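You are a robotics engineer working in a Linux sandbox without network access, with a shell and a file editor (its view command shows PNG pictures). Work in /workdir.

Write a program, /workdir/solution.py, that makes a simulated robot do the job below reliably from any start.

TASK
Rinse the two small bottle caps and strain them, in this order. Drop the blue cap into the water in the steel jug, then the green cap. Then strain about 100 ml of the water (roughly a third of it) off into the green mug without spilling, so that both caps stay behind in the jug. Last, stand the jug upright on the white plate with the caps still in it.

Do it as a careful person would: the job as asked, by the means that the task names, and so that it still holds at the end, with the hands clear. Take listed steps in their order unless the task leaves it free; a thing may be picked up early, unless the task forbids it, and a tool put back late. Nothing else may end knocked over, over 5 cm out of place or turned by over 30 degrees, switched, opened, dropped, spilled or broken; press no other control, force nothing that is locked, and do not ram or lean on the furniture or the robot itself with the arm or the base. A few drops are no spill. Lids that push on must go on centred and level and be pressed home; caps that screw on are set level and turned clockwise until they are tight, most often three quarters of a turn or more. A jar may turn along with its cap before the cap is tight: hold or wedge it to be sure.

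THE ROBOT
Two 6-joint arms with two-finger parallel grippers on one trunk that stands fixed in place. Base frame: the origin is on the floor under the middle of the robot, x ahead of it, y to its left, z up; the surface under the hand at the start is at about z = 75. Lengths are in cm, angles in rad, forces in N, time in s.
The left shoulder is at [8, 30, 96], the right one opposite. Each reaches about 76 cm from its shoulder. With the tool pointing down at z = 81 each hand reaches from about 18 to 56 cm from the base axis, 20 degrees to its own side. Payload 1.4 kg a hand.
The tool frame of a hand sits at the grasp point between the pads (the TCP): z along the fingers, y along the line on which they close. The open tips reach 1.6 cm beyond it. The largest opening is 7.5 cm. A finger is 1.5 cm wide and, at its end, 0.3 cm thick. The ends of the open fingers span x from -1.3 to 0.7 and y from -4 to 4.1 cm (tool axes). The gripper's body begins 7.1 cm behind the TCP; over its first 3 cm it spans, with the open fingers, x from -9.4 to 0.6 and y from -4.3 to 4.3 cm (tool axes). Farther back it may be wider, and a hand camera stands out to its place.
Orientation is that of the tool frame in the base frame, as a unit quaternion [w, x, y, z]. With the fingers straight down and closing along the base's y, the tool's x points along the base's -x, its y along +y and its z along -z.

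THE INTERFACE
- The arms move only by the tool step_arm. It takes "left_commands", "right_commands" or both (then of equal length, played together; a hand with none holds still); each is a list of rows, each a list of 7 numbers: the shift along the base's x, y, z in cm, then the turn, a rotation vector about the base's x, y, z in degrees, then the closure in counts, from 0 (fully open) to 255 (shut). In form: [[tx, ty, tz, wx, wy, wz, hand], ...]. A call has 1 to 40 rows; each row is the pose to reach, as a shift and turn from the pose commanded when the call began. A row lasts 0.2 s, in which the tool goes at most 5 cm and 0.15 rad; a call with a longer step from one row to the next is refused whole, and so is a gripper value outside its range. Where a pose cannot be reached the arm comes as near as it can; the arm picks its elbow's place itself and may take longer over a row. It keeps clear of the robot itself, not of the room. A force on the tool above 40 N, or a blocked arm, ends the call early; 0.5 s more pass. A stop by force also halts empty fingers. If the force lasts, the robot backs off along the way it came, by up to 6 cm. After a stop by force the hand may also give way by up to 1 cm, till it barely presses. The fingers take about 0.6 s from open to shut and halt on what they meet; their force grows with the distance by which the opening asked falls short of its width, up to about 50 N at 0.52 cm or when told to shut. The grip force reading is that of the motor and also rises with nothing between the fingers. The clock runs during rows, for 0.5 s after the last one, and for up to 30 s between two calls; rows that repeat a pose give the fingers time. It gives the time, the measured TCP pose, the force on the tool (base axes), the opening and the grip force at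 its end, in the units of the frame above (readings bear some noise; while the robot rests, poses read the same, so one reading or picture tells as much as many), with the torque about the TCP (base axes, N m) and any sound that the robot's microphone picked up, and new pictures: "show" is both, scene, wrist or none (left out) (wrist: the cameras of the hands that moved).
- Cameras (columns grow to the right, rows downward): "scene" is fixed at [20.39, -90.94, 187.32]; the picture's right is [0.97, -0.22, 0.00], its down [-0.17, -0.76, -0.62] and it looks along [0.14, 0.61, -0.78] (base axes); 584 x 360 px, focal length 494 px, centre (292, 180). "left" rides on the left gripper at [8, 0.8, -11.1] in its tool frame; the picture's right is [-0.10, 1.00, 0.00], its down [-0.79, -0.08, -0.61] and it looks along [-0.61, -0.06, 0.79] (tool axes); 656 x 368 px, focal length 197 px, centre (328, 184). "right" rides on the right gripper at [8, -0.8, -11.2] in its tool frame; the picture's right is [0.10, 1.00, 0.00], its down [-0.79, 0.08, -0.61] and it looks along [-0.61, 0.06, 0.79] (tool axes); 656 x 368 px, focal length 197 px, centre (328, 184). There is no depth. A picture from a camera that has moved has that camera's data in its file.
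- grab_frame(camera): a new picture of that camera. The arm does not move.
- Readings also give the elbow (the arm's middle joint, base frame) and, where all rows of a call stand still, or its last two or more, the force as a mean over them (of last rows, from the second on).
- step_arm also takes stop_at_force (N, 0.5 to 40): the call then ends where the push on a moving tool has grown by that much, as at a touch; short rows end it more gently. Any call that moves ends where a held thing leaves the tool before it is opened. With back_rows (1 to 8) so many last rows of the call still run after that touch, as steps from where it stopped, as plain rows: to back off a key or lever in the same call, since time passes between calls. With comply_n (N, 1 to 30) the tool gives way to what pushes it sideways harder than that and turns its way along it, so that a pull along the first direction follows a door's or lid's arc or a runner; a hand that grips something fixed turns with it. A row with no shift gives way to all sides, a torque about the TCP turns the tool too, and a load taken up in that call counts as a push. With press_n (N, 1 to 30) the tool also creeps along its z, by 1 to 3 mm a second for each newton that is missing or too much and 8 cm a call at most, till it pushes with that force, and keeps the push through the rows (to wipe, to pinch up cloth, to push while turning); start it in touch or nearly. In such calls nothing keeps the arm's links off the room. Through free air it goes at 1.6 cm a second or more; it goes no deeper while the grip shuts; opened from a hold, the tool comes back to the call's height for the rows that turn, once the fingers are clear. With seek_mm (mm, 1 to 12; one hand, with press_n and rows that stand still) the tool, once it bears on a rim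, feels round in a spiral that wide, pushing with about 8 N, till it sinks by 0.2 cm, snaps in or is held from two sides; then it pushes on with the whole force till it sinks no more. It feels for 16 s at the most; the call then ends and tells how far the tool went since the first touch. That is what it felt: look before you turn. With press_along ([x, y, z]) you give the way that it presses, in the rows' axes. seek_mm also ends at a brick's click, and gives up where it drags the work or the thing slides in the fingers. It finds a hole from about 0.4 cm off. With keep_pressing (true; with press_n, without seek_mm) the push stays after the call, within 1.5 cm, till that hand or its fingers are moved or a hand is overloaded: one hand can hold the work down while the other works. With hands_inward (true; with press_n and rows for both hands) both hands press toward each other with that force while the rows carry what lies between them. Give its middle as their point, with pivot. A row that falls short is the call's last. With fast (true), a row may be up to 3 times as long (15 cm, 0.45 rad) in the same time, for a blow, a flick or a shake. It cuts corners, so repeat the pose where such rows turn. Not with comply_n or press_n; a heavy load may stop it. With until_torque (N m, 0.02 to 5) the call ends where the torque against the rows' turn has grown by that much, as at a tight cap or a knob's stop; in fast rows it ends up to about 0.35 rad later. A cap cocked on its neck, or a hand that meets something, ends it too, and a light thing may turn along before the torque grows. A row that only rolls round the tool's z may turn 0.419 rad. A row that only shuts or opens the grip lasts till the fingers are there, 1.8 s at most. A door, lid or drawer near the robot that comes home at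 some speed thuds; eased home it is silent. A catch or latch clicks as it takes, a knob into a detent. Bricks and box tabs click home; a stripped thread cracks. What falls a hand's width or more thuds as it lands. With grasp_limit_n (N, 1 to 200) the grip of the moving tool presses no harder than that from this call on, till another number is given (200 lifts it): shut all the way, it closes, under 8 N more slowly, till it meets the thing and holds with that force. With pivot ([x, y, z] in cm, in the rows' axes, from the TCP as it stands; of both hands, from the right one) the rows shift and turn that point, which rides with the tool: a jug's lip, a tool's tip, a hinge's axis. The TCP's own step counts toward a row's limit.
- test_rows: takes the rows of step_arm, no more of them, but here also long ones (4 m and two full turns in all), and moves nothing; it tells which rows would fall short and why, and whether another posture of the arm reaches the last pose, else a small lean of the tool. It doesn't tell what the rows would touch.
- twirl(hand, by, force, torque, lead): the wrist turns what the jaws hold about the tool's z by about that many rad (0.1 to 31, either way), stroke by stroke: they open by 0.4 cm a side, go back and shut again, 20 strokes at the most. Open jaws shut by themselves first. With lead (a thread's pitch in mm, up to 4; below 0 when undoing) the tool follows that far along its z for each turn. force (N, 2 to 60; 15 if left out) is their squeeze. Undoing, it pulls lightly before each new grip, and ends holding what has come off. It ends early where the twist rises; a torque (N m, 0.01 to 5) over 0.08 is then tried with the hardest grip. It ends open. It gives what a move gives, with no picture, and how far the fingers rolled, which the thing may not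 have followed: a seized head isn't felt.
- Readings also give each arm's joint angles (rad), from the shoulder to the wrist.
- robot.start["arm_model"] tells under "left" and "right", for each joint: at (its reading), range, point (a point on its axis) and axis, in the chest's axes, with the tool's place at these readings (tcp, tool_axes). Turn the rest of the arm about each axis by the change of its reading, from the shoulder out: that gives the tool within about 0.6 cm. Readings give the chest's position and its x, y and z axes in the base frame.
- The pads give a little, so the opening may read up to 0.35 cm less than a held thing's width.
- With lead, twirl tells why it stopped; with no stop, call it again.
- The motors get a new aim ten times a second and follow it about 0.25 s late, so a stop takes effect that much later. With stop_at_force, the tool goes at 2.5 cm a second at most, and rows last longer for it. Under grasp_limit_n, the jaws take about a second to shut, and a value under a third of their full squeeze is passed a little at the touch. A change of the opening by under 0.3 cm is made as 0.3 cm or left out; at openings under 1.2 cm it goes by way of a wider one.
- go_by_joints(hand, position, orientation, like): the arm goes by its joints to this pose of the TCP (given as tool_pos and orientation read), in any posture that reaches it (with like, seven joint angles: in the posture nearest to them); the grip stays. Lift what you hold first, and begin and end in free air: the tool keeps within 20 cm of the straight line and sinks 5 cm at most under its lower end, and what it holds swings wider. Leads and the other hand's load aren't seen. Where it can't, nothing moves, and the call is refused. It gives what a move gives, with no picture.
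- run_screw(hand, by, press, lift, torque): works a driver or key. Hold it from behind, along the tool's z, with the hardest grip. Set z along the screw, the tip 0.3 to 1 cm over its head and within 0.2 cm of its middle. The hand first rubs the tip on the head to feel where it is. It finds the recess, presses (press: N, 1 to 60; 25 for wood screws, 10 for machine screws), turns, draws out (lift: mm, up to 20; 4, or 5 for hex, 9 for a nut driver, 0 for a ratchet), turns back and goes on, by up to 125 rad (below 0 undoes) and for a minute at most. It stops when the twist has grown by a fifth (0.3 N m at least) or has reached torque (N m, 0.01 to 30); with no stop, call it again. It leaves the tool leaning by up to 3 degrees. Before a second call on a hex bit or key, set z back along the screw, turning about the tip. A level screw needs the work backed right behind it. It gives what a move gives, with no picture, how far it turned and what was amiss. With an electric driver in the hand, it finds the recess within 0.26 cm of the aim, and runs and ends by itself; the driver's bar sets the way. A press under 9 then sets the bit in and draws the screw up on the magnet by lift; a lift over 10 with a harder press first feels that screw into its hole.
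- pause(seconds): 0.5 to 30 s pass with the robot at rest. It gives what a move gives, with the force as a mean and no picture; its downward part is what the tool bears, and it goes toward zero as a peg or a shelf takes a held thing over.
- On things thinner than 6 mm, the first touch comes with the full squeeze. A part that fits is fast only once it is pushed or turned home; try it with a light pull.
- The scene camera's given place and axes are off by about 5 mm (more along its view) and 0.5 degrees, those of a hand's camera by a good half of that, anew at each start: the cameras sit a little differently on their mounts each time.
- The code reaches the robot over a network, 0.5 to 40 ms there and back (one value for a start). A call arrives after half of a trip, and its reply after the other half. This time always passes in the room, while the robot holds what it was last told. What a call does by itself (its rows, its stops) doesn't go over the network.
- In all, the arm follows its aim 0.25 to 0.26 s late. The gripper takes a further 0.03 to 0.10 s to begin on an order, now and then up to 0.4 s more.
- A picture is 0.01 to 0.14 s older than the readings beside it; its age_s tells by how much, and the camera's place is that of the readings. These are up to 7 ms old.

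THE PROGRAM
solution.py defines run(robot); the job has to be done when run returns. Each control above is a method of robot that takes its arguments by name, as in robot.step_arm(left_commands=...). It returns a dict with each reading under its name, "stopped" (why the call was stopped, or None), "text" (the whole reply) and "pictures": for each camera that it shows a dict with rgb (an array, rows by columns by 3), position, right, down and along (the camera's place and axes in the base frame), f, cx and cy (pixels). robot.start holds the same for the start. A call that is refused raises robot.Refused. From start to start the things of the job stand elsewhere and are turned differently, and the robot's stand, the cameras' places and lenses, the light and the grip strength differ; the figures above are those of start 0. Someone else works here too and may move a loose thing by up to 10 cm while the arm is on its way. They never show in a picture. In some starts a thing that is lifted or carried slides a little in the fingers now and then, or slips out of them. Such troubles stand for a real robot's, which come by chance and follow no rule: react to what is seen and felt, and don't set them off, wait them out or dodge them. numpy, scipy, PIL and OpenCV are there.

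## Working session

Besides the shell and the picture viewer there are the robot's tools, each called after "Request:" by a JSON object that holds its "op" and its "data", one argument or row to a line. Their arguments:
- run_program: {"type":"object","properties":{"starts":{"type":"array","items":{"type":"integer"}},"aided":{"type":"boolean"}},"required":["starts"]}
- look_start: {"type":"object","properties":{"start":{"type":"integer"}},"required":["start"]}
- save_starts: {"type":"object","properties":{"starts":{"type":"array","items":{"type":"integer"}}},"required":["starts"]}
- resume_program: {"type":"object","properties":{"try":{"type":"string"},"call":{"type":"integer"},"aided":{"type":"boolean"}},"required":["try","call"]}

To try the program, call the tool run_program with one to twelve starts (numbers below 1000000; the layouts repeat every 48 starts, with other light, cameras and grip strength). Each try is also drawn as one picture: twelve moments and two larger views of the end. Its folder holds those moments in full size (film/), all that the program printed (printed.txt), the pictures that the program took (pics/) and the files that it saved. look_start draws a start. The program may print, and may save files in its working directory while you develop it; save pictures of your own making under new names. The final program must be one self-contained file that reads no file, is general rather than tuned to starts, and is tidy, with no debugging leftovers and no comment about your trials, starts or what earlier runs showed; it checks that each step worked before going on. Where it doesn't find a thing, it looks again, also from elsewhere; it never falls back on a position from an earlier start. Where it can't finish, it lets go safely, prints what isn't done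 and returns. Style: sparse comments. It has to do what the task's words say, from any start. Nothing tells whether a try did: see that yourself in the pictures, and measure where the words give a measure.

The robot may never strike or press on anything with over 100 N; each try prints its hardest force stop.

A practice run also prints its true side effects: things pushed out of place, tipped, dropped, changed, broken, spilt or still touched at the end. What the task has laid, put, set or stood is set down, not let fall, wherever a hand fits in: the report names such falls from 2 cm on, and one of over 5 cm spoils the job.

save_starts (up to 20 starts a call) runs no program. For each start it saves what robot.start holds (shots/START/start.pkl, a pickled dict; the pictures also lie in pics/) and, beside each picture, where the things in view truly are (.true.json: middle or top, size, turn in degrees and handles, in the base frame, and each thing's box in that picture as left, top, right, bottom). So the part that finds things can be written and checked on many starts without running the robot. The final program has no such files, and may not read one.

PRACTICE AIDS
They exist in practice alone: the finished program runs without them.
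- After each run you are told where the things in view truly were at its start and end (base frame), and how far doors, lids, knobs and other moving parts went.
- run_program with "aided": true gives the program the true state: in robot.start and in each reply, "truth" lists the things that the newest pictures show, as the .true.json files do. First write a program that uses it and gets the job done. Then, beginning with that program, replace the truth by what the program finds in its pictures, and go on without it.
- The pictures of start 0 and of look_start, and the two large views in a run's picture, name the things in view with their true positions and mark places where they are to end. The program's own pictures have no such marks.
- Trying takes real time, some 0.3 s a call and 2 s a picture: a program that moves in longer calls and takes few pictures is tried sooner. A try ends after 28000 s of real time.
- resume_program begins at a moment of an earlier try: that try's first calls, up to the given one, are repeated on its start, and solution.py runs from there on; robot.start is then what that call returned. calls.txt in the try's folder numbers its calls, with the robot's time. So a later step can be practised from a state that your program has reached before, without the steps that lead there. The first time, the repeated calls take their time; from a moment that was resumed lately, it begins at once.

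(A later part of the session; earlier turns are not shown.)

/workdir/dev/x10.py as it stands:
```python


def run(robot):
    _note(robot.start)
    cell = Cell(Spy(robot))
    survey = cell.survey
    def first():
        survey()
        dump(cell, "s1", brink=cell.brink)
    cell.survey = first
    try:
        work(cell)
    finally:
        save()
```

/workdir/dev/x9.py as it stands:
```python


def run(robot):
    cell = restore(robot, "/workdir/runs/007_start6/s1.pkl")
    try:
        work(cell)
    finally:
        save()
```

View /workdir/dev/z.png

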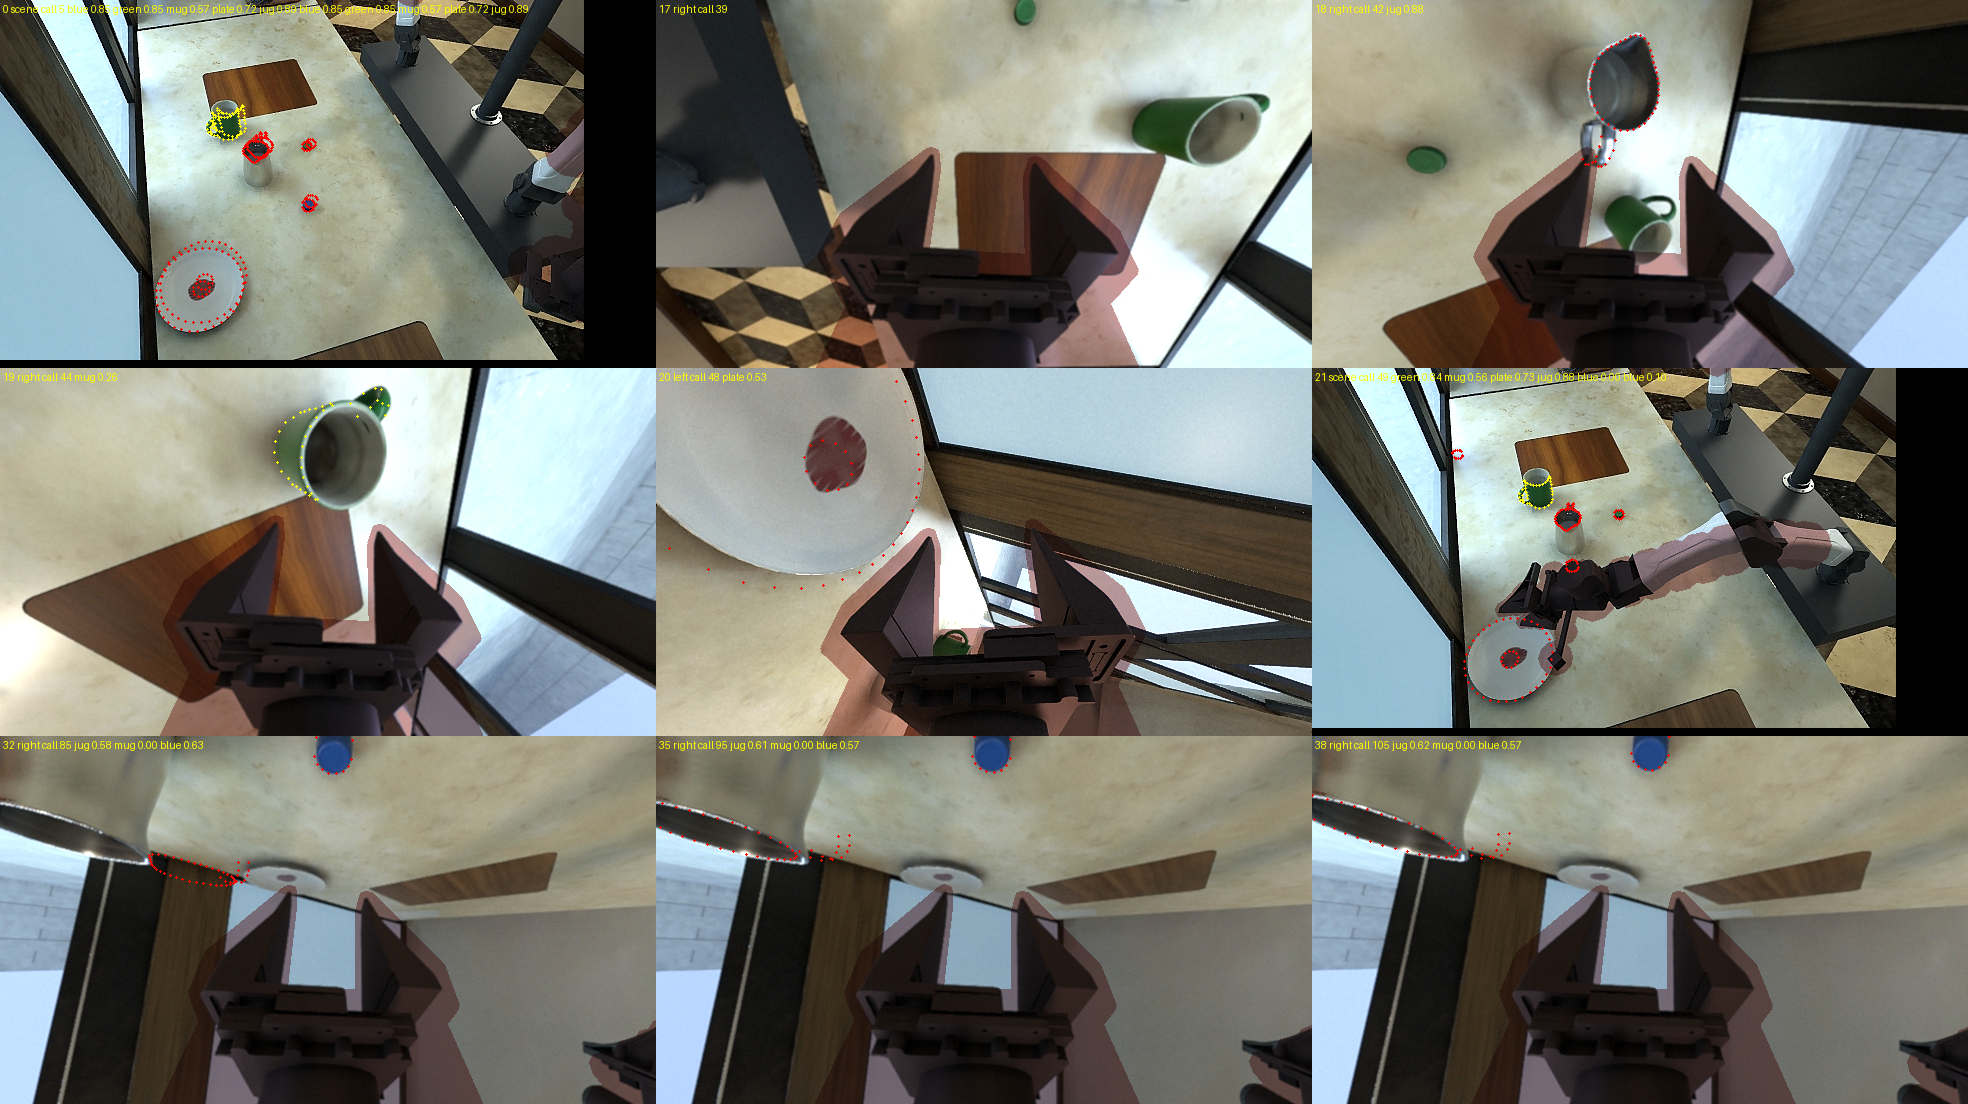

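View /workdir/dev/v.png

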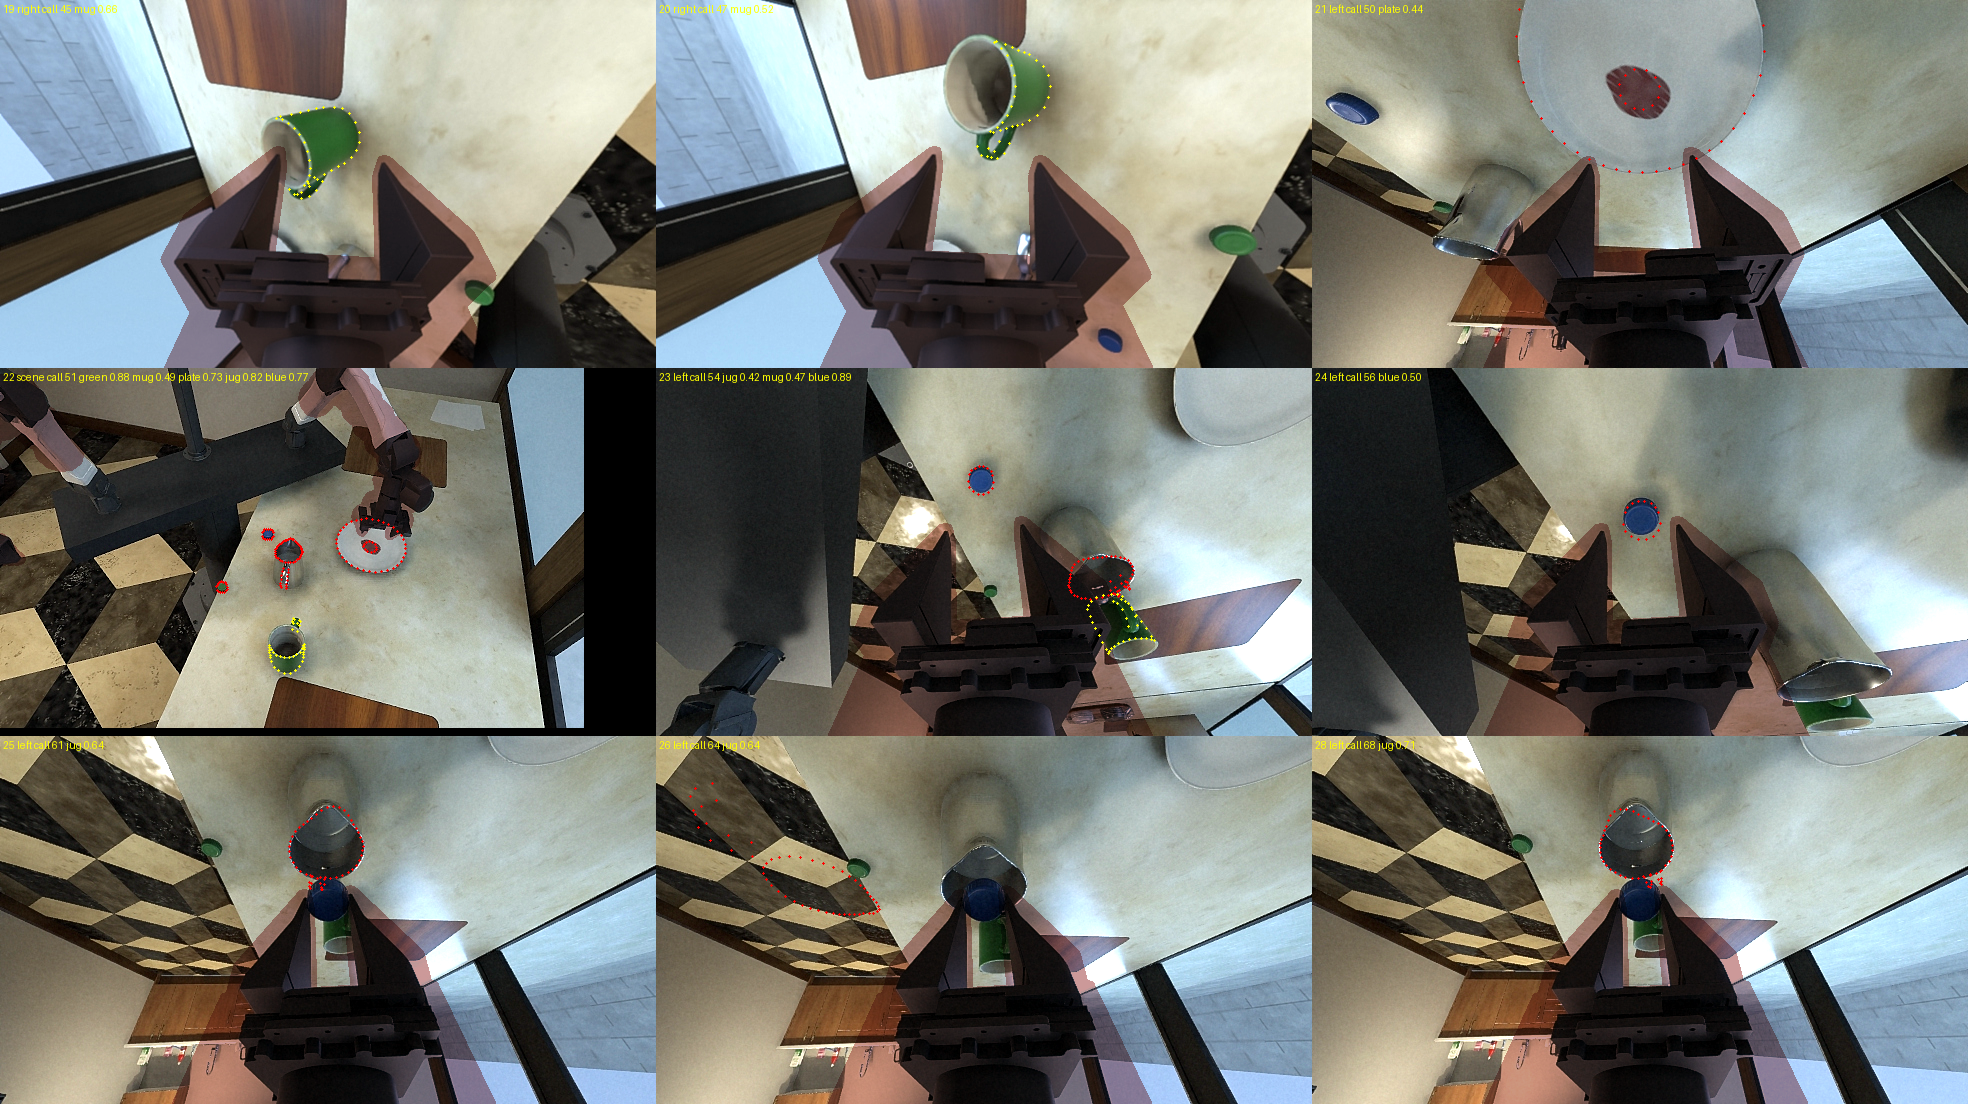

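```bash
cd /workdir; grep -v "carry\|  off " runs/014_start9/printed.txt | cut -c1-190 | sed -n '6,200p' | awk '/>> Jug  strain/{f=1} f||/inside|trouble|TRUTH|not located/' | head -75; echo ======; grep -v "carry\|  off " runs/014_start2/printed.txt | cut -c1-190 | awk '/>> Jug  strain/{f=1} f||/inside|trouble|TRUTH|not located/' | head -60
```

```text
 70   182s  218r    inside [27] blue 4.6 [37.0, 9.7, 76.0]
 80   209s  247r trouble: missed the green cap
110   286s  350r    inside [37] green 4.4 [37.0, 10.4, 77.2]
110   286s  350r >> Jug  strain
110   286s  350r >> Cell  study jug
112   292s  359r    find [38] jug 0.87 [36.08 10.69] [-1.06  0.35 -1.08]
112   292s  359r    level jug [38] 6.19 plain 0.57 -> 279 ml
113   292s  362r plan pour_options left rim lean 20 at -101 (array([36., 12.]), -120) 1.5s
113   292s  362r >> Jug  take left
117   300s  370r    find [40] jug 0.74 [36.11 10.66] [-1.03  0.32  0.75]
119   304s  375r    shut left 0.58 49.8
121   308s  386r    after take true [35.1, 10.0, 84.3] yaw 175.0 tilt 8 (call 121) | believed [34.3  10.78 83.77] yaw 174 tilt 0.3 0.58
123   311s  399r >> Jug  set_down
130   323s  421r    after set_down true [36.6, 9.6, 80.5] yaw -119.0 tilt 0 (call 130) | believed [35.07 10.4  80.5 ] yaw -120 tilt 0.0 None
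130   323s  421r >> Cell  study jug
132   325s  425r    find [41] jug 0.65 [36.2  11.38] [-1.29  0.16  1.88]
132   325s  425r    level jug [41] 6.16 plain 2.14 -> 277 ml
133   325s  428r plan pour_options right handle lean 55 at 0 None 1.2s
133   325s  428r >> Jug  take right
142   350s  454r    shut right 1.22 49.6
144   354s  466r    after take true [36.6, 9.7, 84.4] yaw -117.0 tilt 1 (call 144) | believed [35.23  9.65 84.16] yaw -117 tilt 0.1 1.22
146   365s  500r >> Jug  inspect
148   373s  526r    held [44] 0.38 slid [-0.18 -0.01 -0.29] 1.6 true [36.4, -21.4, 84.1] yaw -107.0 tilt 0 (call 148) | believed [ 35.37 -21.16  84.01] yaw -106 tilt 1.7
150   377s  540r    held [45] 0.64 slid [-0.12  0.16 -0.59] 2.1 true [36.3, -21.4, 84.1] yaw -107.0 tilt 0 (call 150) | believed [ 35.52 -21.27  83.74] yaw -106 tilt 2.2
150   377s  540r    level jug [45] 6.10 plain 1.13 -> 275 ml
150   377s  540r STOCK full 275 water 276 poured None excess 0
152   386s  566r >> Jug  tip
152   386s  566r tip az 40 skew 0 rise 0.0 water 276 amount 82
162   412s  735r    after tip true [36.3, -21.5, 84.1] yaw -107.0 tilt 0 (call 162) | believed [ 35.22 -21.5   84.09] yaw -107 tilt 0.2 1.22
162   412s  736r >> Jug  inspect
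164   420s  765r    held [48] 0.30 slid [ 0.18  0.02 -0.4 ] -0.4 true [36.3, -21.6, 84.0] yaw -107.0 tilt 0 (call 164) | believed [ 35.18 -21.68  83.67] yaw -107 tilt 0.6
166   424s  783r    held [49] 0.59 slid [-0.17  0.27 -0.66] 2.6 true [36.2, -21.6, 84.0] yaw -107.0 tilt 0 (call 166) | believed [ 35.53 -21.41  83.6 ] yaw -107 tilt 2.4
166   424s  783r    level jug [49] 4.25 plain 0.79 -> 194 ml
168   428s  799r    level mug [50] 3.42 plain 0.85 -> 104 ml
168   428s  799r STOCK full 275 water 194 poured 82 excess 0
171   436s  832r >> Jug  tip
171   436s  832r tip az 40 skew 0 rise 0.0 water 194 amount 18
179   459s  990r    after tip true [36.0, -21.4, 84.5] yaw -106.0 tilt 2 (call 179) | believed [ 35.26 -21.27  84.09] yaw -106 tilt 0.5 1.22
180   461s  997r >> Jug  inspect
182   470s 1027r    held [53] 0.35 slid [-0.81 -0.2  -0.11] 5.5 true [40.6, -22.3, 84.7] yaw -88.0 tilt 2 (call 182) | believed [ 39.65 -21.13  84.53] yaw -87 tilt 6.0
184   475s 1047r    held [54] 0.54 slid [-0.15  0.05  0.  ] 1.5 true [40.6, -22.2, 84.7] yaw -88.0 tilt 2 (call 184) | believed [ 39.93 -21.8   84.35] yaw -87 tilt 2.0
184   475s 1047r    level jug [54] 3.52 plain 0.14 -> 159 ml
186   480s 1066r    held [55] 0.70 slid [-0.11  0.19  0.11] -1.1 true [40.6, -22.2, 84.7] yaw -88.0 tilt 2 (call 186) | believed [ 40.07 -21.87  84.28] yaw -87 tilt 0.6
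186   480s 1066r    level jug [55] 2.86 plain 0.35 -> 127 ml
188   483s 1080r    held [56] 0.65 slid [-0.11  0.08 -0.47] 1.2 true [40.6, -22.2, 84.7] yaw -88.0 tilt 2 (call 188) | believed [ 39.96 -21.85  83.86] yaw -87 tilt 1.7
188   483s 1080r    level jug [56] 3.29 plain 0.24 -> 149 ml
190   488s 1097r    level mug [57] 4.69 plain 1.65 -> 154 ml
190   488s 1097r STOCK full 275 water 149 poured 127 excess -27
191   496s 1123r about 127 ml are in the mug
191   496s 1123r >> Jug  serve
192   496s 1125r plan plate_options right handle lean 55 at 0 None 0.3s
197   509s 1184r    find [59] plate 0.40 [56.8  17.89] [-1.1   0.19  0.  ]
197   509s 1184r >> Jug  set_down
206   522s 1221r    after set_down true [56.4, 16.6, 81.1] yaw -137.0 tilt 0 (call 206) | believed [55.7  17.06 81.1 ] yaw -137 tilt 0.0 None
206   522s 1221r >> Cell  study jug
209   537s 1243r    find [60] jug 0.74 [56.58 18.11] [-1.17  0.25  0.26]
209   537s 1243r    find [60] plate 0.22 [56.78 18.14] [-1.12  0.44  0.  ]
210   545s 1253r done
======
 44   133s  165r    TRUTH mug went [55.6, -11.6, 79.7] -> [58.5, -16.1, 79.7]
 73   188s  226r    inside [27] blue 5.2 [53.2, 14.8, 76.0]
 92   220s  269r    inside [33] green 1.6 [49.9, 16.8, 76.8]
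 94   223s  275r    inside [34] green 1.4 [49.9, 16.8, 76.8]
 95   223s  277r >> Jug  strain
 95   223s  277r >> Cell  study jug
 97   228s  282r    find [36] jug 0.86 [53.77 15.62] [ 1.87  0.18 -0.6 ]
 97   228s  282r    level jug [36] 6.38 plain 0.45 -> 288 ml
 98   228s  285r plan pour_options right handle lean 55 at 0 None 0.6s
 98   228s  285r >> Jug  take right
105   252s  313r    shut right 1.22 53.0
108   257s  333r    after take true [51.7, 13.6, 84.0] yaw -91.0 tilt 1 (call 108) | believed [53.68 13.76 83.82] yaw -91 tilt 0.8 1.22
112   267s  368r >> Jug  inspect
112   267s  368r >> Jug  nearer left
115   278s  412r    held [39] 0.78 slid [0.06 0.23 0.22] -8.4 true [44.5, 4.4, 83.6] yaw 160.0 tilt 7 (call 115) | believed [46.22  4.44 83.6 ] yaw 160 tilt 8.2
115   278s  412r    level jug [39] 6.13 plain 2.88 -> 277 ml
115   278s  412r STOCK full 277 water 277 poured None excess 0
120   291s  449r >> Jug  tip
120   291s  449r tip az -80 skew 24 rise 0.0 water 277 amount 82
134   321s  646r    after tip true [52.6, -3.3, 83.6] yaw 139.0 tilt 4 (call 134) | believed [54.41 -3.07 84.07] yaw 140 tilt 0.1 1.25
134   321s  646r >> Jug  inspect
137   332s  682r    held [42] 0.65 slid [-0.24  0.02 -0.21] -5.4 true [52.6, -3.3, 83.5] yaw 139.0 tilt 4 (call 137) | believed [54.55 -3.22 83.51] yaw 140 tilt 5.5
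137   332s  682r    level jug [42] 3.93 plain 1.15 -> 180 ml
137   332s  682r STOCK full 277 water 187 poured 90 excess -8
144   348s  734r >> Jug  tip
144   348s  734r tip az -80 skew 24 rise 0.0 water 187 amount 10
158   376s  907r    after tip true [52.6, -3.2, 84.0] yaw 138.0 tilt 2 (call 158) | believed [54.54 -3.02 84.13] yaw 139 tilt 0.4 1.25
158   376s  907r >> Jug  inspect
161   386s  948r    held [45] 0.60 slid [-0.19  0.13 -0.55] 1.7 true [52.6, -3.2, 84.0] yaw 138.0 tilt 2 (call 161) | believed [54.61 -3.25 83.7 ] yaw 139 tilt 2.0
161   386s  948r    level jug [45] 4.26 plain 0.80 -> 194 ml
161   386s  949r STOCK full 277 water 185 poured 92 excess 0
163   398s  991r about 92 ml are in the mug
163   398s  991r >> Jug  serve
164   398s  992r plan plate_options right handle lean 55 at 0 (array([56., -4.]), 160) 0.4s
166   402s 1008r >> Jug  set_down
173   413s 1049r    after set_down true [52.6, -3.6, 80.5] yaw 161.0 tilt 0 (call 173) | believed [54.26 -3.37 80.5 ] yaw 160 tilt 0.0 None
173   413s 1049r >> Cell  study jug
175   421s 1069r    find [47] jug 0.80 [56.23 -3.84] [ 1.89  0.36 -0.09]
175   421s 1069r    level jug [47] 3.87 plain 3.84 -> 175 ml
176   421s 1073r plan plate_options left handle lean 55 at 0 None 0.2s
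176   421s 1073r >> Jug  take left
184   444s 1127r    shut left 1.22 52.4
186   448s 1142r    after take true [52.5, -3.3, 83.9] yaw 160.0 tilt 1 (call 186) | believed [54.37 -3.29 84.04] yaw 161 tilt 0.2 1.22
190   457s 1176r    find [50] plate 0.44 [71.   41.16] [ 2.1  -0.04  0.  ]
190   457s 1176r >> Jug  set_down
197   469s 1213r    after set_down true [67.5, 41.0, 81.1] yaw -170.0 tilt 0 (call 197) | believed [69.04 41.27 81.1 ] yaw -170 tilt 0.0 None
197   469s 1213r >> Cell  study jug
199   475s 1226r    find [51] jug 0.78 [71.41 41.8 ] [ 2.08  0.48 -0.5 ]
199   475s 1226r    find [51] plate 0.34 [70.84 41.61] [1.94 0.41 0.  ]
200   484s 1237r done
```

```bash
cd /workdir && wc -l dev/p*.py dev/xdev.py dev/x10.py dev/x9.py && cat dev/p0_geom.py dev/p1_cal.py
```

```text
  181 dev/p0_geom.py
  271 dev/p1_cal.py
  144 dev/p2_plan.py
  198 dev/p3_see.py
  223 dev/p4_arm.py
  141 dev/p5_cell.py
  126 dev/p6_caps.py
  377 dev/p7_jug.py
   39 dev/p8_run.py
   31 dev/plan_test.py
  235 dev/xdev.py
   14 dev/x10.py
    8 dev/x9.py
 1988 total
import copy
from collections import namedtuple

import cv2
import numpy as np
from numpy.lib.stride_tricks import sliding_window_view
from scipy.optimize import least_squares
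from scipy.spatial.transform import Rotation

TABLE = 75.0
UP = np.array([0.0, 0.0, 1.0])
rad = np.radians


# ---------------------------------------------------------------- geometry

def rot(vec):
    return cv2.Rodrigues(np.asarray(vec, float))[0]


def rotvec(R):
    return Rotation.from_matrix(R).as_rotvec()


def unit(v):
    v = np.asarray(v, float)
    return v / np.linalg.norm(v)


def frame(R, p):
    T = np.eye(4)
    T[:3, :3], T[:3, 3] = R, p
    return T


def inverse(T):
    return frame(T[:3, :3].T, -T[:3, :3].T @ T[:3, 3])


def apply(T, points):
    return np.asarray(points, float) @ T[:3, :3].T + T[:3, 3]


def shifted(T, by):
    return frame(T[:3, :3], T[:3, 3] + by)


def turned(T, vec, pivot):
    R = rot(vec)
    return frame(R @ T[:3, :3], pivot + R @ (T[:3, 3] - pivot))


def gap(A, B):
    """Distance and angle between two poses."""
    return np.linalg.norm(A[:3, 3] - B[:3, 3]), np.linalg.norm(rotvec(A[:3, :3] @ B[:3, :3].T))


def between(A, B, step, turn):
    """Poses along the straight way from A to B, without A."""
    v, d = rotvec(B[:3, :3] @ A[:3, :3].T), B[:3, 3] - A[:3, 3]
    n = int(max(np.linalg.norm(d) / step, np.linalg.norm(v) / turn)) + 1
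    return [frame(rot(v * s) @ A[:3, :3], A[:3, 3] + d * s) for s in np.arange(1, n + 1) / n]


def wrap(a):
    return (a + np.pi) % (2 * np.pi) - np.pi


def heading(a):
    return np.array([np.cos(a), np.sin(a), 0.0])


def bearing(v):
    return np.arctan2(v[1], v[0])


def standing(xy, yaw=0.0, lift=0.0):
    return frame(rot(UP * yaw), [xy[0], xy[1], TABLE + lift])


def tool_pose(pos, azimuth, lean):
    """Fingers leaning from straight down toward the azimuth, with the camera trailing."""
    z = heading(azimuth) * np.sin(lean) - UP * np.cos(lean)
    y = heading(azimuth + np.pi / 2)
    return frame(np.column_stack([np.cross(y, z), y, z]), pos)


def tips_at(pos, azimuth, lean):
    T = tool_pose(pos, azimuth, lean)
    return shifted(T, -1.6 * T[:3, 2])


def ring(radius, z, n=48):
    a = np.arange(n) * 2 * np.pi / n
    return np.column_stack([radius * np.cos(a), radius * np.sin(a), np.full(n, z)])


def blur(a, sigma):
    return cv2.GaussianBlur(a, (0, 0), sigma)


class Kinematics:
    """Six joints: a yaw, three parallel pitches, a wrist yaw and a roll."""
    JOINTS = [0, 1, 3, 4, 5, 6]

    def __init__(self, model, chest):
        J = self.JOINTS
        self.at = np.array(model["at"])[J]
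        self.range = np.array(model["range"])[J]
        self.point = P = np.array(model["point"])[J] + chest
        self.axis = A = np.array([unit(model["axis"][j]) for j in J])
        axes = Rotation.from_matrix(np.array(model["tool_axes"]).T).as_matrix()
        self.home = frame(axes, np.array(model["tcp"]) + chest)
        self.base = P[0] * [1, 1, 0]
        out = np.cross(A[1], UP)
        self.yaw0 = bearing(out)
        wrist = P[5] + A[5] * ((P[4] - P[5]) @ A[5])
        flat = [np.array([(p - self.base) @ out, p[2]]) for p in (P[1], P[2], P[3], wrist)]
        links = np.diff(flat, axis=0)
        self.shoulder = flat[0]
        self.length = np.linalg.norm(links, axis=1)
        self.slope0 = np.arctan2(links[:, 1], links[:, 0])
        self.wrist = apply(inverse(self.home), wrist)
        self.swing0 = np.arcsin(axes[:, 2] @ A[1])
        self.swing_sign = np.sign(np.cross(A[4], axes[:, 2]) @ A[1])
        self.roll_sign = np.sign(A[5] @ axes[:, 2])

    def chain(self, q):
        T, out = np.eye(4), []
        for p, a, d in zip(self.point, self.axis, q - self.at):
            R = rot(a * d)
            T = T @ frame(R, p - R @ p)
            out.append(T)
        return out

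    def fk(self, q):
        return self.chain(q)[-1] @ self.home

    def ik(self, T):
        """Elbow-up joint angles for a tool pose, or None beyond the reach."""
        z = T[:3, 2]
        w = apply(T, self.wrist) - self.base
        yaw = bearing(w)
        c, s = np.cos(yaw), np.sin(yaw)
        swing = np.arcsin(np.clip(z[1] * c - z[0] * s, -1, 1))
        pitch = wrap(np.arctan2(z[2], z[0] * c + z[1] * s) + np.pi / 2) - np.pi / 2
        a, b, hand = self.length
        d = np.array([np.hypot(w[0], w[1]) - hand * np.cos(pitch), w[2] - hand * np.sin(pitch)]) - self.shoulder
        cos_bend = (d @ d - a * a - b * b) / (2 * a * b)
        if abs(cos_bend) > 1:
            return None
        bend = np.arccos(cos_bend)
        upper = bearing(d) + np.arctan2(b * np.sin(bend), a + b * cos_bend)
        drop = self.slope0 - [upper, upper - bend, pitch]
        q = self.at + [wrap(yaw - self.yaw0) * self.axis[0, 2], drop[0], drop[1] - drop[0], drop[2] - drop[1],
                       (swing - self.swing0) * self.swing_sign, 0]
        M = self.fk(q)[:3, :3].T @ T[:3, :3]
        q[5] = wrap(q[5] + self.roll_sign * np.arctan2(M[1, 0], M[0, 0]))
        return q

    def margin(self, q):
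        """Room to the nearest joint stop; a straight elbow counts as one."""
        bend = self.slope0[0] - self.slope0[1] + q[2] - self.at[2]
        return min((q - self.range[:, 0]).min(), (self.range[:, 1] - q).min(), 0.5 * (bend - 0.1))

    def places(self, q):
        """Joint points, joint axes and the tool pose."""
        chain = self.chain(q)
        return (np.array([apply(T, p) for T, p in zip(chain, self.point)]),
                np.array([T[:3, :3] @ a for T, a in zip(chain, self.axis)]), chain[-1] @ self.home)

    def torques(self, q, load=0.0, load_at=(0, 0, 0)):
        """Rough gravity torques (N m), with a load (kg) at a place in the tool frame."""
        P, A, T = self.places(q)
        masses = [(1.2, (P[1] + P[2]) / 2, 2), (1.0, (P[2] + P[3]) / 2, 3), (0.4, P[3], 3), (0.4, P[4], 4),
                  (0.7, apply(T, [-4, 0, -10]), 6), (load, apply(T, load_at), 6)]
        out = np.zeros(6)
        for kg, c, n in masses:
            r = c - P[:n]
            out[:n] += 0.098 * kg * (r[:, 0] * A[:n, 1] - r[:, 1] * A[:n, 0])
        return out


# ---------------------------------------------------------------- cameras and self-calibration

class View:
    """A picture with the pose of its camera."""

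    def __init__(self, picture):
        axes = np.array([picture["right"], picture["down"], picture["along"]]).T
        self.pose = frame(Rotation.from_matrix(axes).as_matrix(), picture["position"])
        self.rgb = np.asarray(picture["rgb"], np.float32)
        self.f, self.centre = picture["f"], np.array([picture["cx"], picture["cy"]]) - 0.5
        self.free = np.ones(self.rgb.shape[:2], np.uint8)
        self.cache = {}

    @property
    def eye(self):
        return self.pose[:3, 3]

    def pixels(self, points):
        q = (np.asarray(points) - self.eye) @ self.pose[:3, :3]
        return np.where(q[..., 2:] > 0.5, q[..., :2] / np.maximum(q[..., 2:], 0.5) * self.f + self.centre, -1e4)

    def rays(self, pixels):
        """Directions in the camera's own axes."""
        u = (np.asarray(pixels) - self.centre) / self.f
        return np.concatenate([u, np.ones(u.shape[:-1] + (1,))], axis=-1)

    def on_plane(self, pixels, z):
        return hit_plane(self.pose, self.rays(pixels), z)

    def sample(self, image, points):
        """The image's values at a 2-d array of world points; 0 outside the picture."""
        u = self.pixels(points).astype(np.float32)
        return cv2.remap(image, u[..., 0], u[..., 1], cv2.INTER_LINEAR)

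    def feature(self, name):
        """Brightness or a hue against the table's colour; NaN where the picture is masked."""
        if not self.cache:
            table = np.dstack([*np.mgrid[28:80:1.0, -45:45:1.0], np.full((52, 90), TABLE)])
            colours = self.sample(self.rgb, table)[self.sample(self.free.astype(np.float32), table) > 0.99]
            if len(colours) < 50:
                colours = self.rgb.reshape(-1, 3)
            white = np.median(colours[colours[:, 2] >= np.median(colours[:, 2])], axis=0)
            r, g, b = cv2.split(np.log(blur(self.rgb, 0.6) / white + 0.05))
            hues = {"blue": (b - np.maximum(r, g)) / 0.5, "green": (g - np.maximum(r, b)) / 0.3,
                    "pink": np.minimum(r - g, r + 2 * b - 3 * g) / 0.3}
            self.cache = {k: np.clip(1.3 * a - 0.3, 0, 1) for k, a in hues.items()}
            self.cache["light"] = (r + g + b) / 3
            for a in self.cache.values():
                a[self.free == 0] = a[:2] = a[-2:] = a[:, :2] = a[:, -2:] = np.nan
        return self.cache[name]

    def probe(self, name, points):
        u = self.pixels(points).astype(np.float32)
        return cv2.remap(self.feature(name), u[..., 0], u[..., 1], cv2.INTER_LINEAR, borderMode=cv2.BORDER_REPLICATE)

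    def outline(self, points, grow=0):
        """Mask of the convex hull of world points."""
        mask = np.zeros(self.rgb.shape[:2], np.uint8)
        u = self.pixels(points)
        u = u[u[:, 0] > -1e4]
        if len(u) > 2:
            hull = cv2.convexHull(np.round(np.clip(u, -5000, 5000)).astype(np.int32))
            cv2.fillConvexPoly(mask, hull, 1)
            if grow:
                cv2.polylines(mask, [hull], True, 1, 2 * grow)
        return mask

    def hide(self, balls):
        for centre, radius in zip(balls[:, :3], balls[:, 3] + 0.7):
            ray = centre - self.eye
            if np.linalg.norm(ray) > radius and unit(ray) @ self.pose[:3, 2] > 0.3:
                across = unit(np.cross(ray, self.pose[:3, 1]))
                disc = ring(radius, 0, 12) @ [across, np.cross(unit(ray), across), UP]
                self.free &= 1 - self.outline(centre + disc)

    def without(self, things):
        """A copy in which these things are masked."""
        view = copy.copy(self)
        view.free, view.cache = self.free.copy(), {}
        for name, T in things.items():
            for x, radius, height in COLUMNS[name]:
                column = np.vstack([ring(radius, 0, 16), ring(radius, height, 16)]) + [x, 0, 0]
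                view.free &= 1 - self.outline(apply(T, column), 2)
        return view


def hit_plane(pose, rays, z):
    d = rays @ pose[:3, :3].T
    return pose[:3, 3] + d * ((z - pose[2, 3]) / np.minimum(d[..., 2:], -1e-3))


def nudged(pose, x, pivot):
    return shifted(turned(pose, x[3:], pivot), x[:3])


class TableMap:
    """The grain of the table top as the scene camera sees it. Hand pictures are located on it."""
    STEP, ORIGIN, SIZE = 0.2, np.array([8.0, -75.0]), (460, 750)

    def __init__(self, scene):
        i, j = np.indices(self.SIZE)
        self.points = np.dstack([self.ORIGIN[0] + self.STEP * i, self.ORIGIN[1] + self.STEP * j,
                                 np.full(self.SIZE, TABLE)])
        self.grain, self.known = self.texture(scene, scene.pose, 9.0)

    def texture(self, view, pose, reach):
        """Fine detail of the picture laid out on the table, without dark things and hard edges."""
        height = pose[2, 3] - TABLE
        points = apply(view.pose @ inverse(pose), self.points)
        light = np.log(view.rgb @ np.float32([0.25, 0.3, 0.45]) + 4)
        light = view.sample(blur(light, max(0.3, 0.35 * view.f * self.STEP / height)), points)
        ok = view.sample(view.free.astype(np.float32), points) > 0.99
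        ok &= np.linalg.norm(self.points[..., :2] - pose[:2, 3], axis=2) < reach * height
        if ok.any():
            ok &= light > np.percentile(light[ok], 70) - 0.7
        edge = np.hypot(*np.gradient(blur(light, 1.2))) > 0.035
        w = (cv2.dilate((edge | ~ok).astype(np.uint8), np.ones((5, 5))) == 0).astype(np.float32)

        def mean(a, sigma):
            return blur(a * w, sigma) / (blur(w, sigma) + 1e-4)

        detail = mean(light, 1.2) - mean(light, 5)
        return np.clip(detail / (np.sqrt(mean(detail ** 2, 15)) + 1e-3), -2.5, 2.5) * w, w

    def patches(self, view, pose, reach, half, span, stride):
        """Centres of textured patches and their correlation with the map over all shifts up to span."""
        grain, w = self.texture(view, pose, reach)
        size, pad = 2 * half + 1, half + span
        usable = (cv2.blur(w, (size, size)) > 0.45) & (cv2.blur(self.known, (size, size)) > 0.3)
        centres, scores = [], []
        for i, j in np.argwhere(usable[pad:-pad:stride, pad:-pad:stride]) * stride + pad:
            own = np.s_[i - half:i + half + 1, j - half:j + half + 1]
            around = self.grain[i - pad:i + pad + 1, j - pad:j + pad + 1]
            scores.append(cv2.matchTemplate(around, grain[own], cv2.TM_CCORR) / size ** 2)
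            centres.append(self.points[own][w[own] > 0].mean(axis=0))
        return np.array(centres), np.array(scores)

    def search(self, view, pivot, spread):
        """Coarse camera pose: the one for which most patches agree with the map."""
        pose, span = view.pose, 35
        centres, scores = self.patches(view, pose, 2.0, 20, span, 20)
        if len(centres) < 4:
            return pose
        scores = np.array([np.maximum(blur(s, 1.5), 0) ** 2 for s in scores])

        def merit(X):
            R = Rotation.from_rotvec(X[:, 3:]).as_matrix()
            eye = (pivot + R @ (pose[:3, 3] - pivot) + X[:, :3])[:, None]
            d = (centres - pose[:3, 3]) @ R.transpose(0, 2, 1)
            hits = eye + d * (TABLE - eye[..., 2:]) / np.minimum(d[..., 2:], -1e-3)
            k = np.clip(np.round((hits - centres) / self.STEP) + span, 0, 2 * span).astype(int)
            return scores[np.arange(len(centres)), k[..., 0], k[..., 1]].sum(axis=1)

        dice = np.random.default_rng(0)
        X = dice.normal(size=(20000, 6)) * spread
        for scale in (0.3, 0.2, 0.1, 0.05):
            X = X[np.argsort(-merit(X))[:100]]
            X = np.vstack([X, np.repeat(X, 30, axis=0) + dice.normal(size=(3000, 6)) * spread * scale])
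        return nudged(pose, X[np.argmax(merit(X))], pivot)

    def locate(self, view, pivot, doubt):
        """Corrects view.pose; doubt is its error (cm, rad). Gives matched rays and table points, or None."""
        spread = np.repeat(doubt, 3)
        pose = self.search(view, pivot, spread)
        x = np.r_[apply(pose @ inverse(view.pose), pivot) - pivot, rotvec(pose[:3, :3] @ view.pose[:3, :3].T)]
        for span in (8, 4):
            centres, scores = self.patches(view, pose, 2.5, 15, span, 12)
            found = [(c, peak(s)) for c, s in zip(centres, scores)]
            found = [(c, p) for c, p in found if p is not None and p[2] > 0.15]
            if len(found) < 12:
                return None
            seen, peaks = (np.array(a) for a in zip(*found))
            rays = (seen - pose[:3, 3]) @ pose[:3, :3]
            seen[:, :2] += (peaks[:, :2] - span) * self.STEP

            def misses(x):
                return (hit_plane(nudged(view.pose, x, pivot), rays, TABLE) - seen)[:, :2] * peaks[:, 2:] / 0.04

            for scale in (span / 2, 1.0):
                x = least_squares(lambda x: np.r_[misses(x).ravel(), x / spread], x, loss="cauchy", f_scale=scale,
                                  x_scale=spread).x
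            pose = nudged(view.pose, x, pivot)
        good = np.linalg.norm(misses(x), axis=1) / peaks[:, 2] * 0.04 < 0.2
        if good.sum() < max(12, 0.2 * len(centres)):
            return None
        view.pose = pose
        return rays[good], seen[good]


def peak(score):
    """Sub-pixel row, column and height of an inner maximum."""
    i, j = np.unravel_index(np.argmax(score), score.shape)
    if not (0 < i < score.shape[0] - 1 and 0 < j < score.shape[1] - 1):
        return None
    return (i + vertex(*score[i - 1:i + 2, j]), j + vertex(*score[i, j - 1:j + 2]), score[i, j])


def vertex(a, b, c):
    return (c - a) / (2 * (2 * b - a - c) + 1e-9)


class Calibration:
    """Errors of the arms and of the cameras' mounts, fitted to hand pictures located on the table."""
    FLEX = np.array([0.0, 0.001, 0.001, 0.009, 0.009, 0.0])
    PLAY = np.array([-0.0025, -0.001, 0.0, 0.0, -0.0004, -0.0004])
    SLOP = np.array([0.0, 0.0, 0.0, 0.003, 0.0035, 0.0])
    # Per arm: joint offsets, camera shift and turn, shift and tilt of the arm's foot.
    ARM_SPREAD = [0.02] * 3 + [0.04] * 3 + [0.3] * 3 + [0.004] * 3 + [0.25] * 3 + [0.015] * 2
    # The scene camera's shift and turn, further flex, and the two arms.
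    SPREAD = np.array([0.6] * 3 + [0.009] * 3 + [0.0007, 0.001, 0.004] + 2 * ARM_SPREAD)
    UNMODELLED = np.array([0.08] * 3 + [0.0025] * 3)

    def __init__(self, kinematics):
        self.kinematics = kinematics
        self.x = np.zeros(len(self.SPREAD))
        self.shots = []
        self.scene = self.scene_given = self.map = None

    def begin(self, scene):
        self.scene, self.scene_given, self.map = scene, scene.pose, TableMap(scene)

    def own(self, name, x=None):
        x = self.x if x is None else x
        return x[9:26] if name == "left" else x[26:43]

    def bias(self, name, torques, ways, x=None):
        """True joint angles less those read; ways tells in which sense each joint last turned."""
        x = self.x if x is None else x
        flex = self.FLEX + np.r_[0, x[6:9], x[8], 0]
        return self.own(name, x)[:6] + flex * torques + self.SLOP * np.tanh(torques / 0.1) + self.PLAY * ways

    def mount(self, name, given, x=None):
        m = self.own(name, x)[6:12]
        return given @ frame(rot(m[3:]), m[:3])

    def foot(self, name, x=None):
        return nudged(np.eye(4), np.r_[self.own(name, x)[12:], 0], self.kinematics[name].point[0])

    def count(self, name):
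        return sum(shot[0] == name for shot in self.shots)

    def doubt(self, name):
        n = self.count(name)
        return (1.2, 0.06) if n == 0 else (0.8, 0.03) if n < 5 else (0.4, 0.015)

    def add(self, name, state, given_mount, pose, rays, points):
        keep = np.linspace(0, len(rays) - 1, min(len(rays), 50)).astype(int)
        rays, points = rays[keep], points[keep]
        tcp = (pose @ inverse(given_mount))[:3, 3]
        sway = np.array([(hit_plane(nudged(pose, d, tcp), rays, TABLE) - hit_plane(pose, rays, TABLE))[:, :2].ravel()
                         for d in np.diag(self.UNMODELLED)])
        weight = np.linalg.inv(np.linalg.cholesky(sway.T @ sway + 0.15 ** 2 * np.eye(sway.shape[1])))
        self.shots.append((name, state, given_mount, rays, apply(inverse(self.scene.pose), points), weight))

    def misses(self, x):
        scene = nudged(self.scene_given, x[:6], self.scene_given[:3, 3])
        out = [x / self.SPREAD]
        for name, (q, torques, ways), given, rays, scene_rays, weight in self.shots:
            tool = self.foot(name, x) @ self.kinematics[name].fk(q + self.bias(name, torques, ways, x))
            miss = hit_plane(tool @ self.mount(name, given, x), rays, TABLE) - hit_plane(scene, scene_rays, TABLE)
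            out.append(weight @ miss[:, :2].ravel())
        return np.concatenate(out)

    def fit(self):
        steps = 3 if len(self.shots) < 12 else 2
        self.x = least_squares(self.misses, self.x, x_scale=self.SPREAD, max_nfev=steps + 1, loss="soft_l1",
                               f_scale=2).x
        self.scene.pose = nudged(self.scene_given, self.x[:6], self.scene_given[:3, 3])
        self.map = TableMap(self.scene)
```

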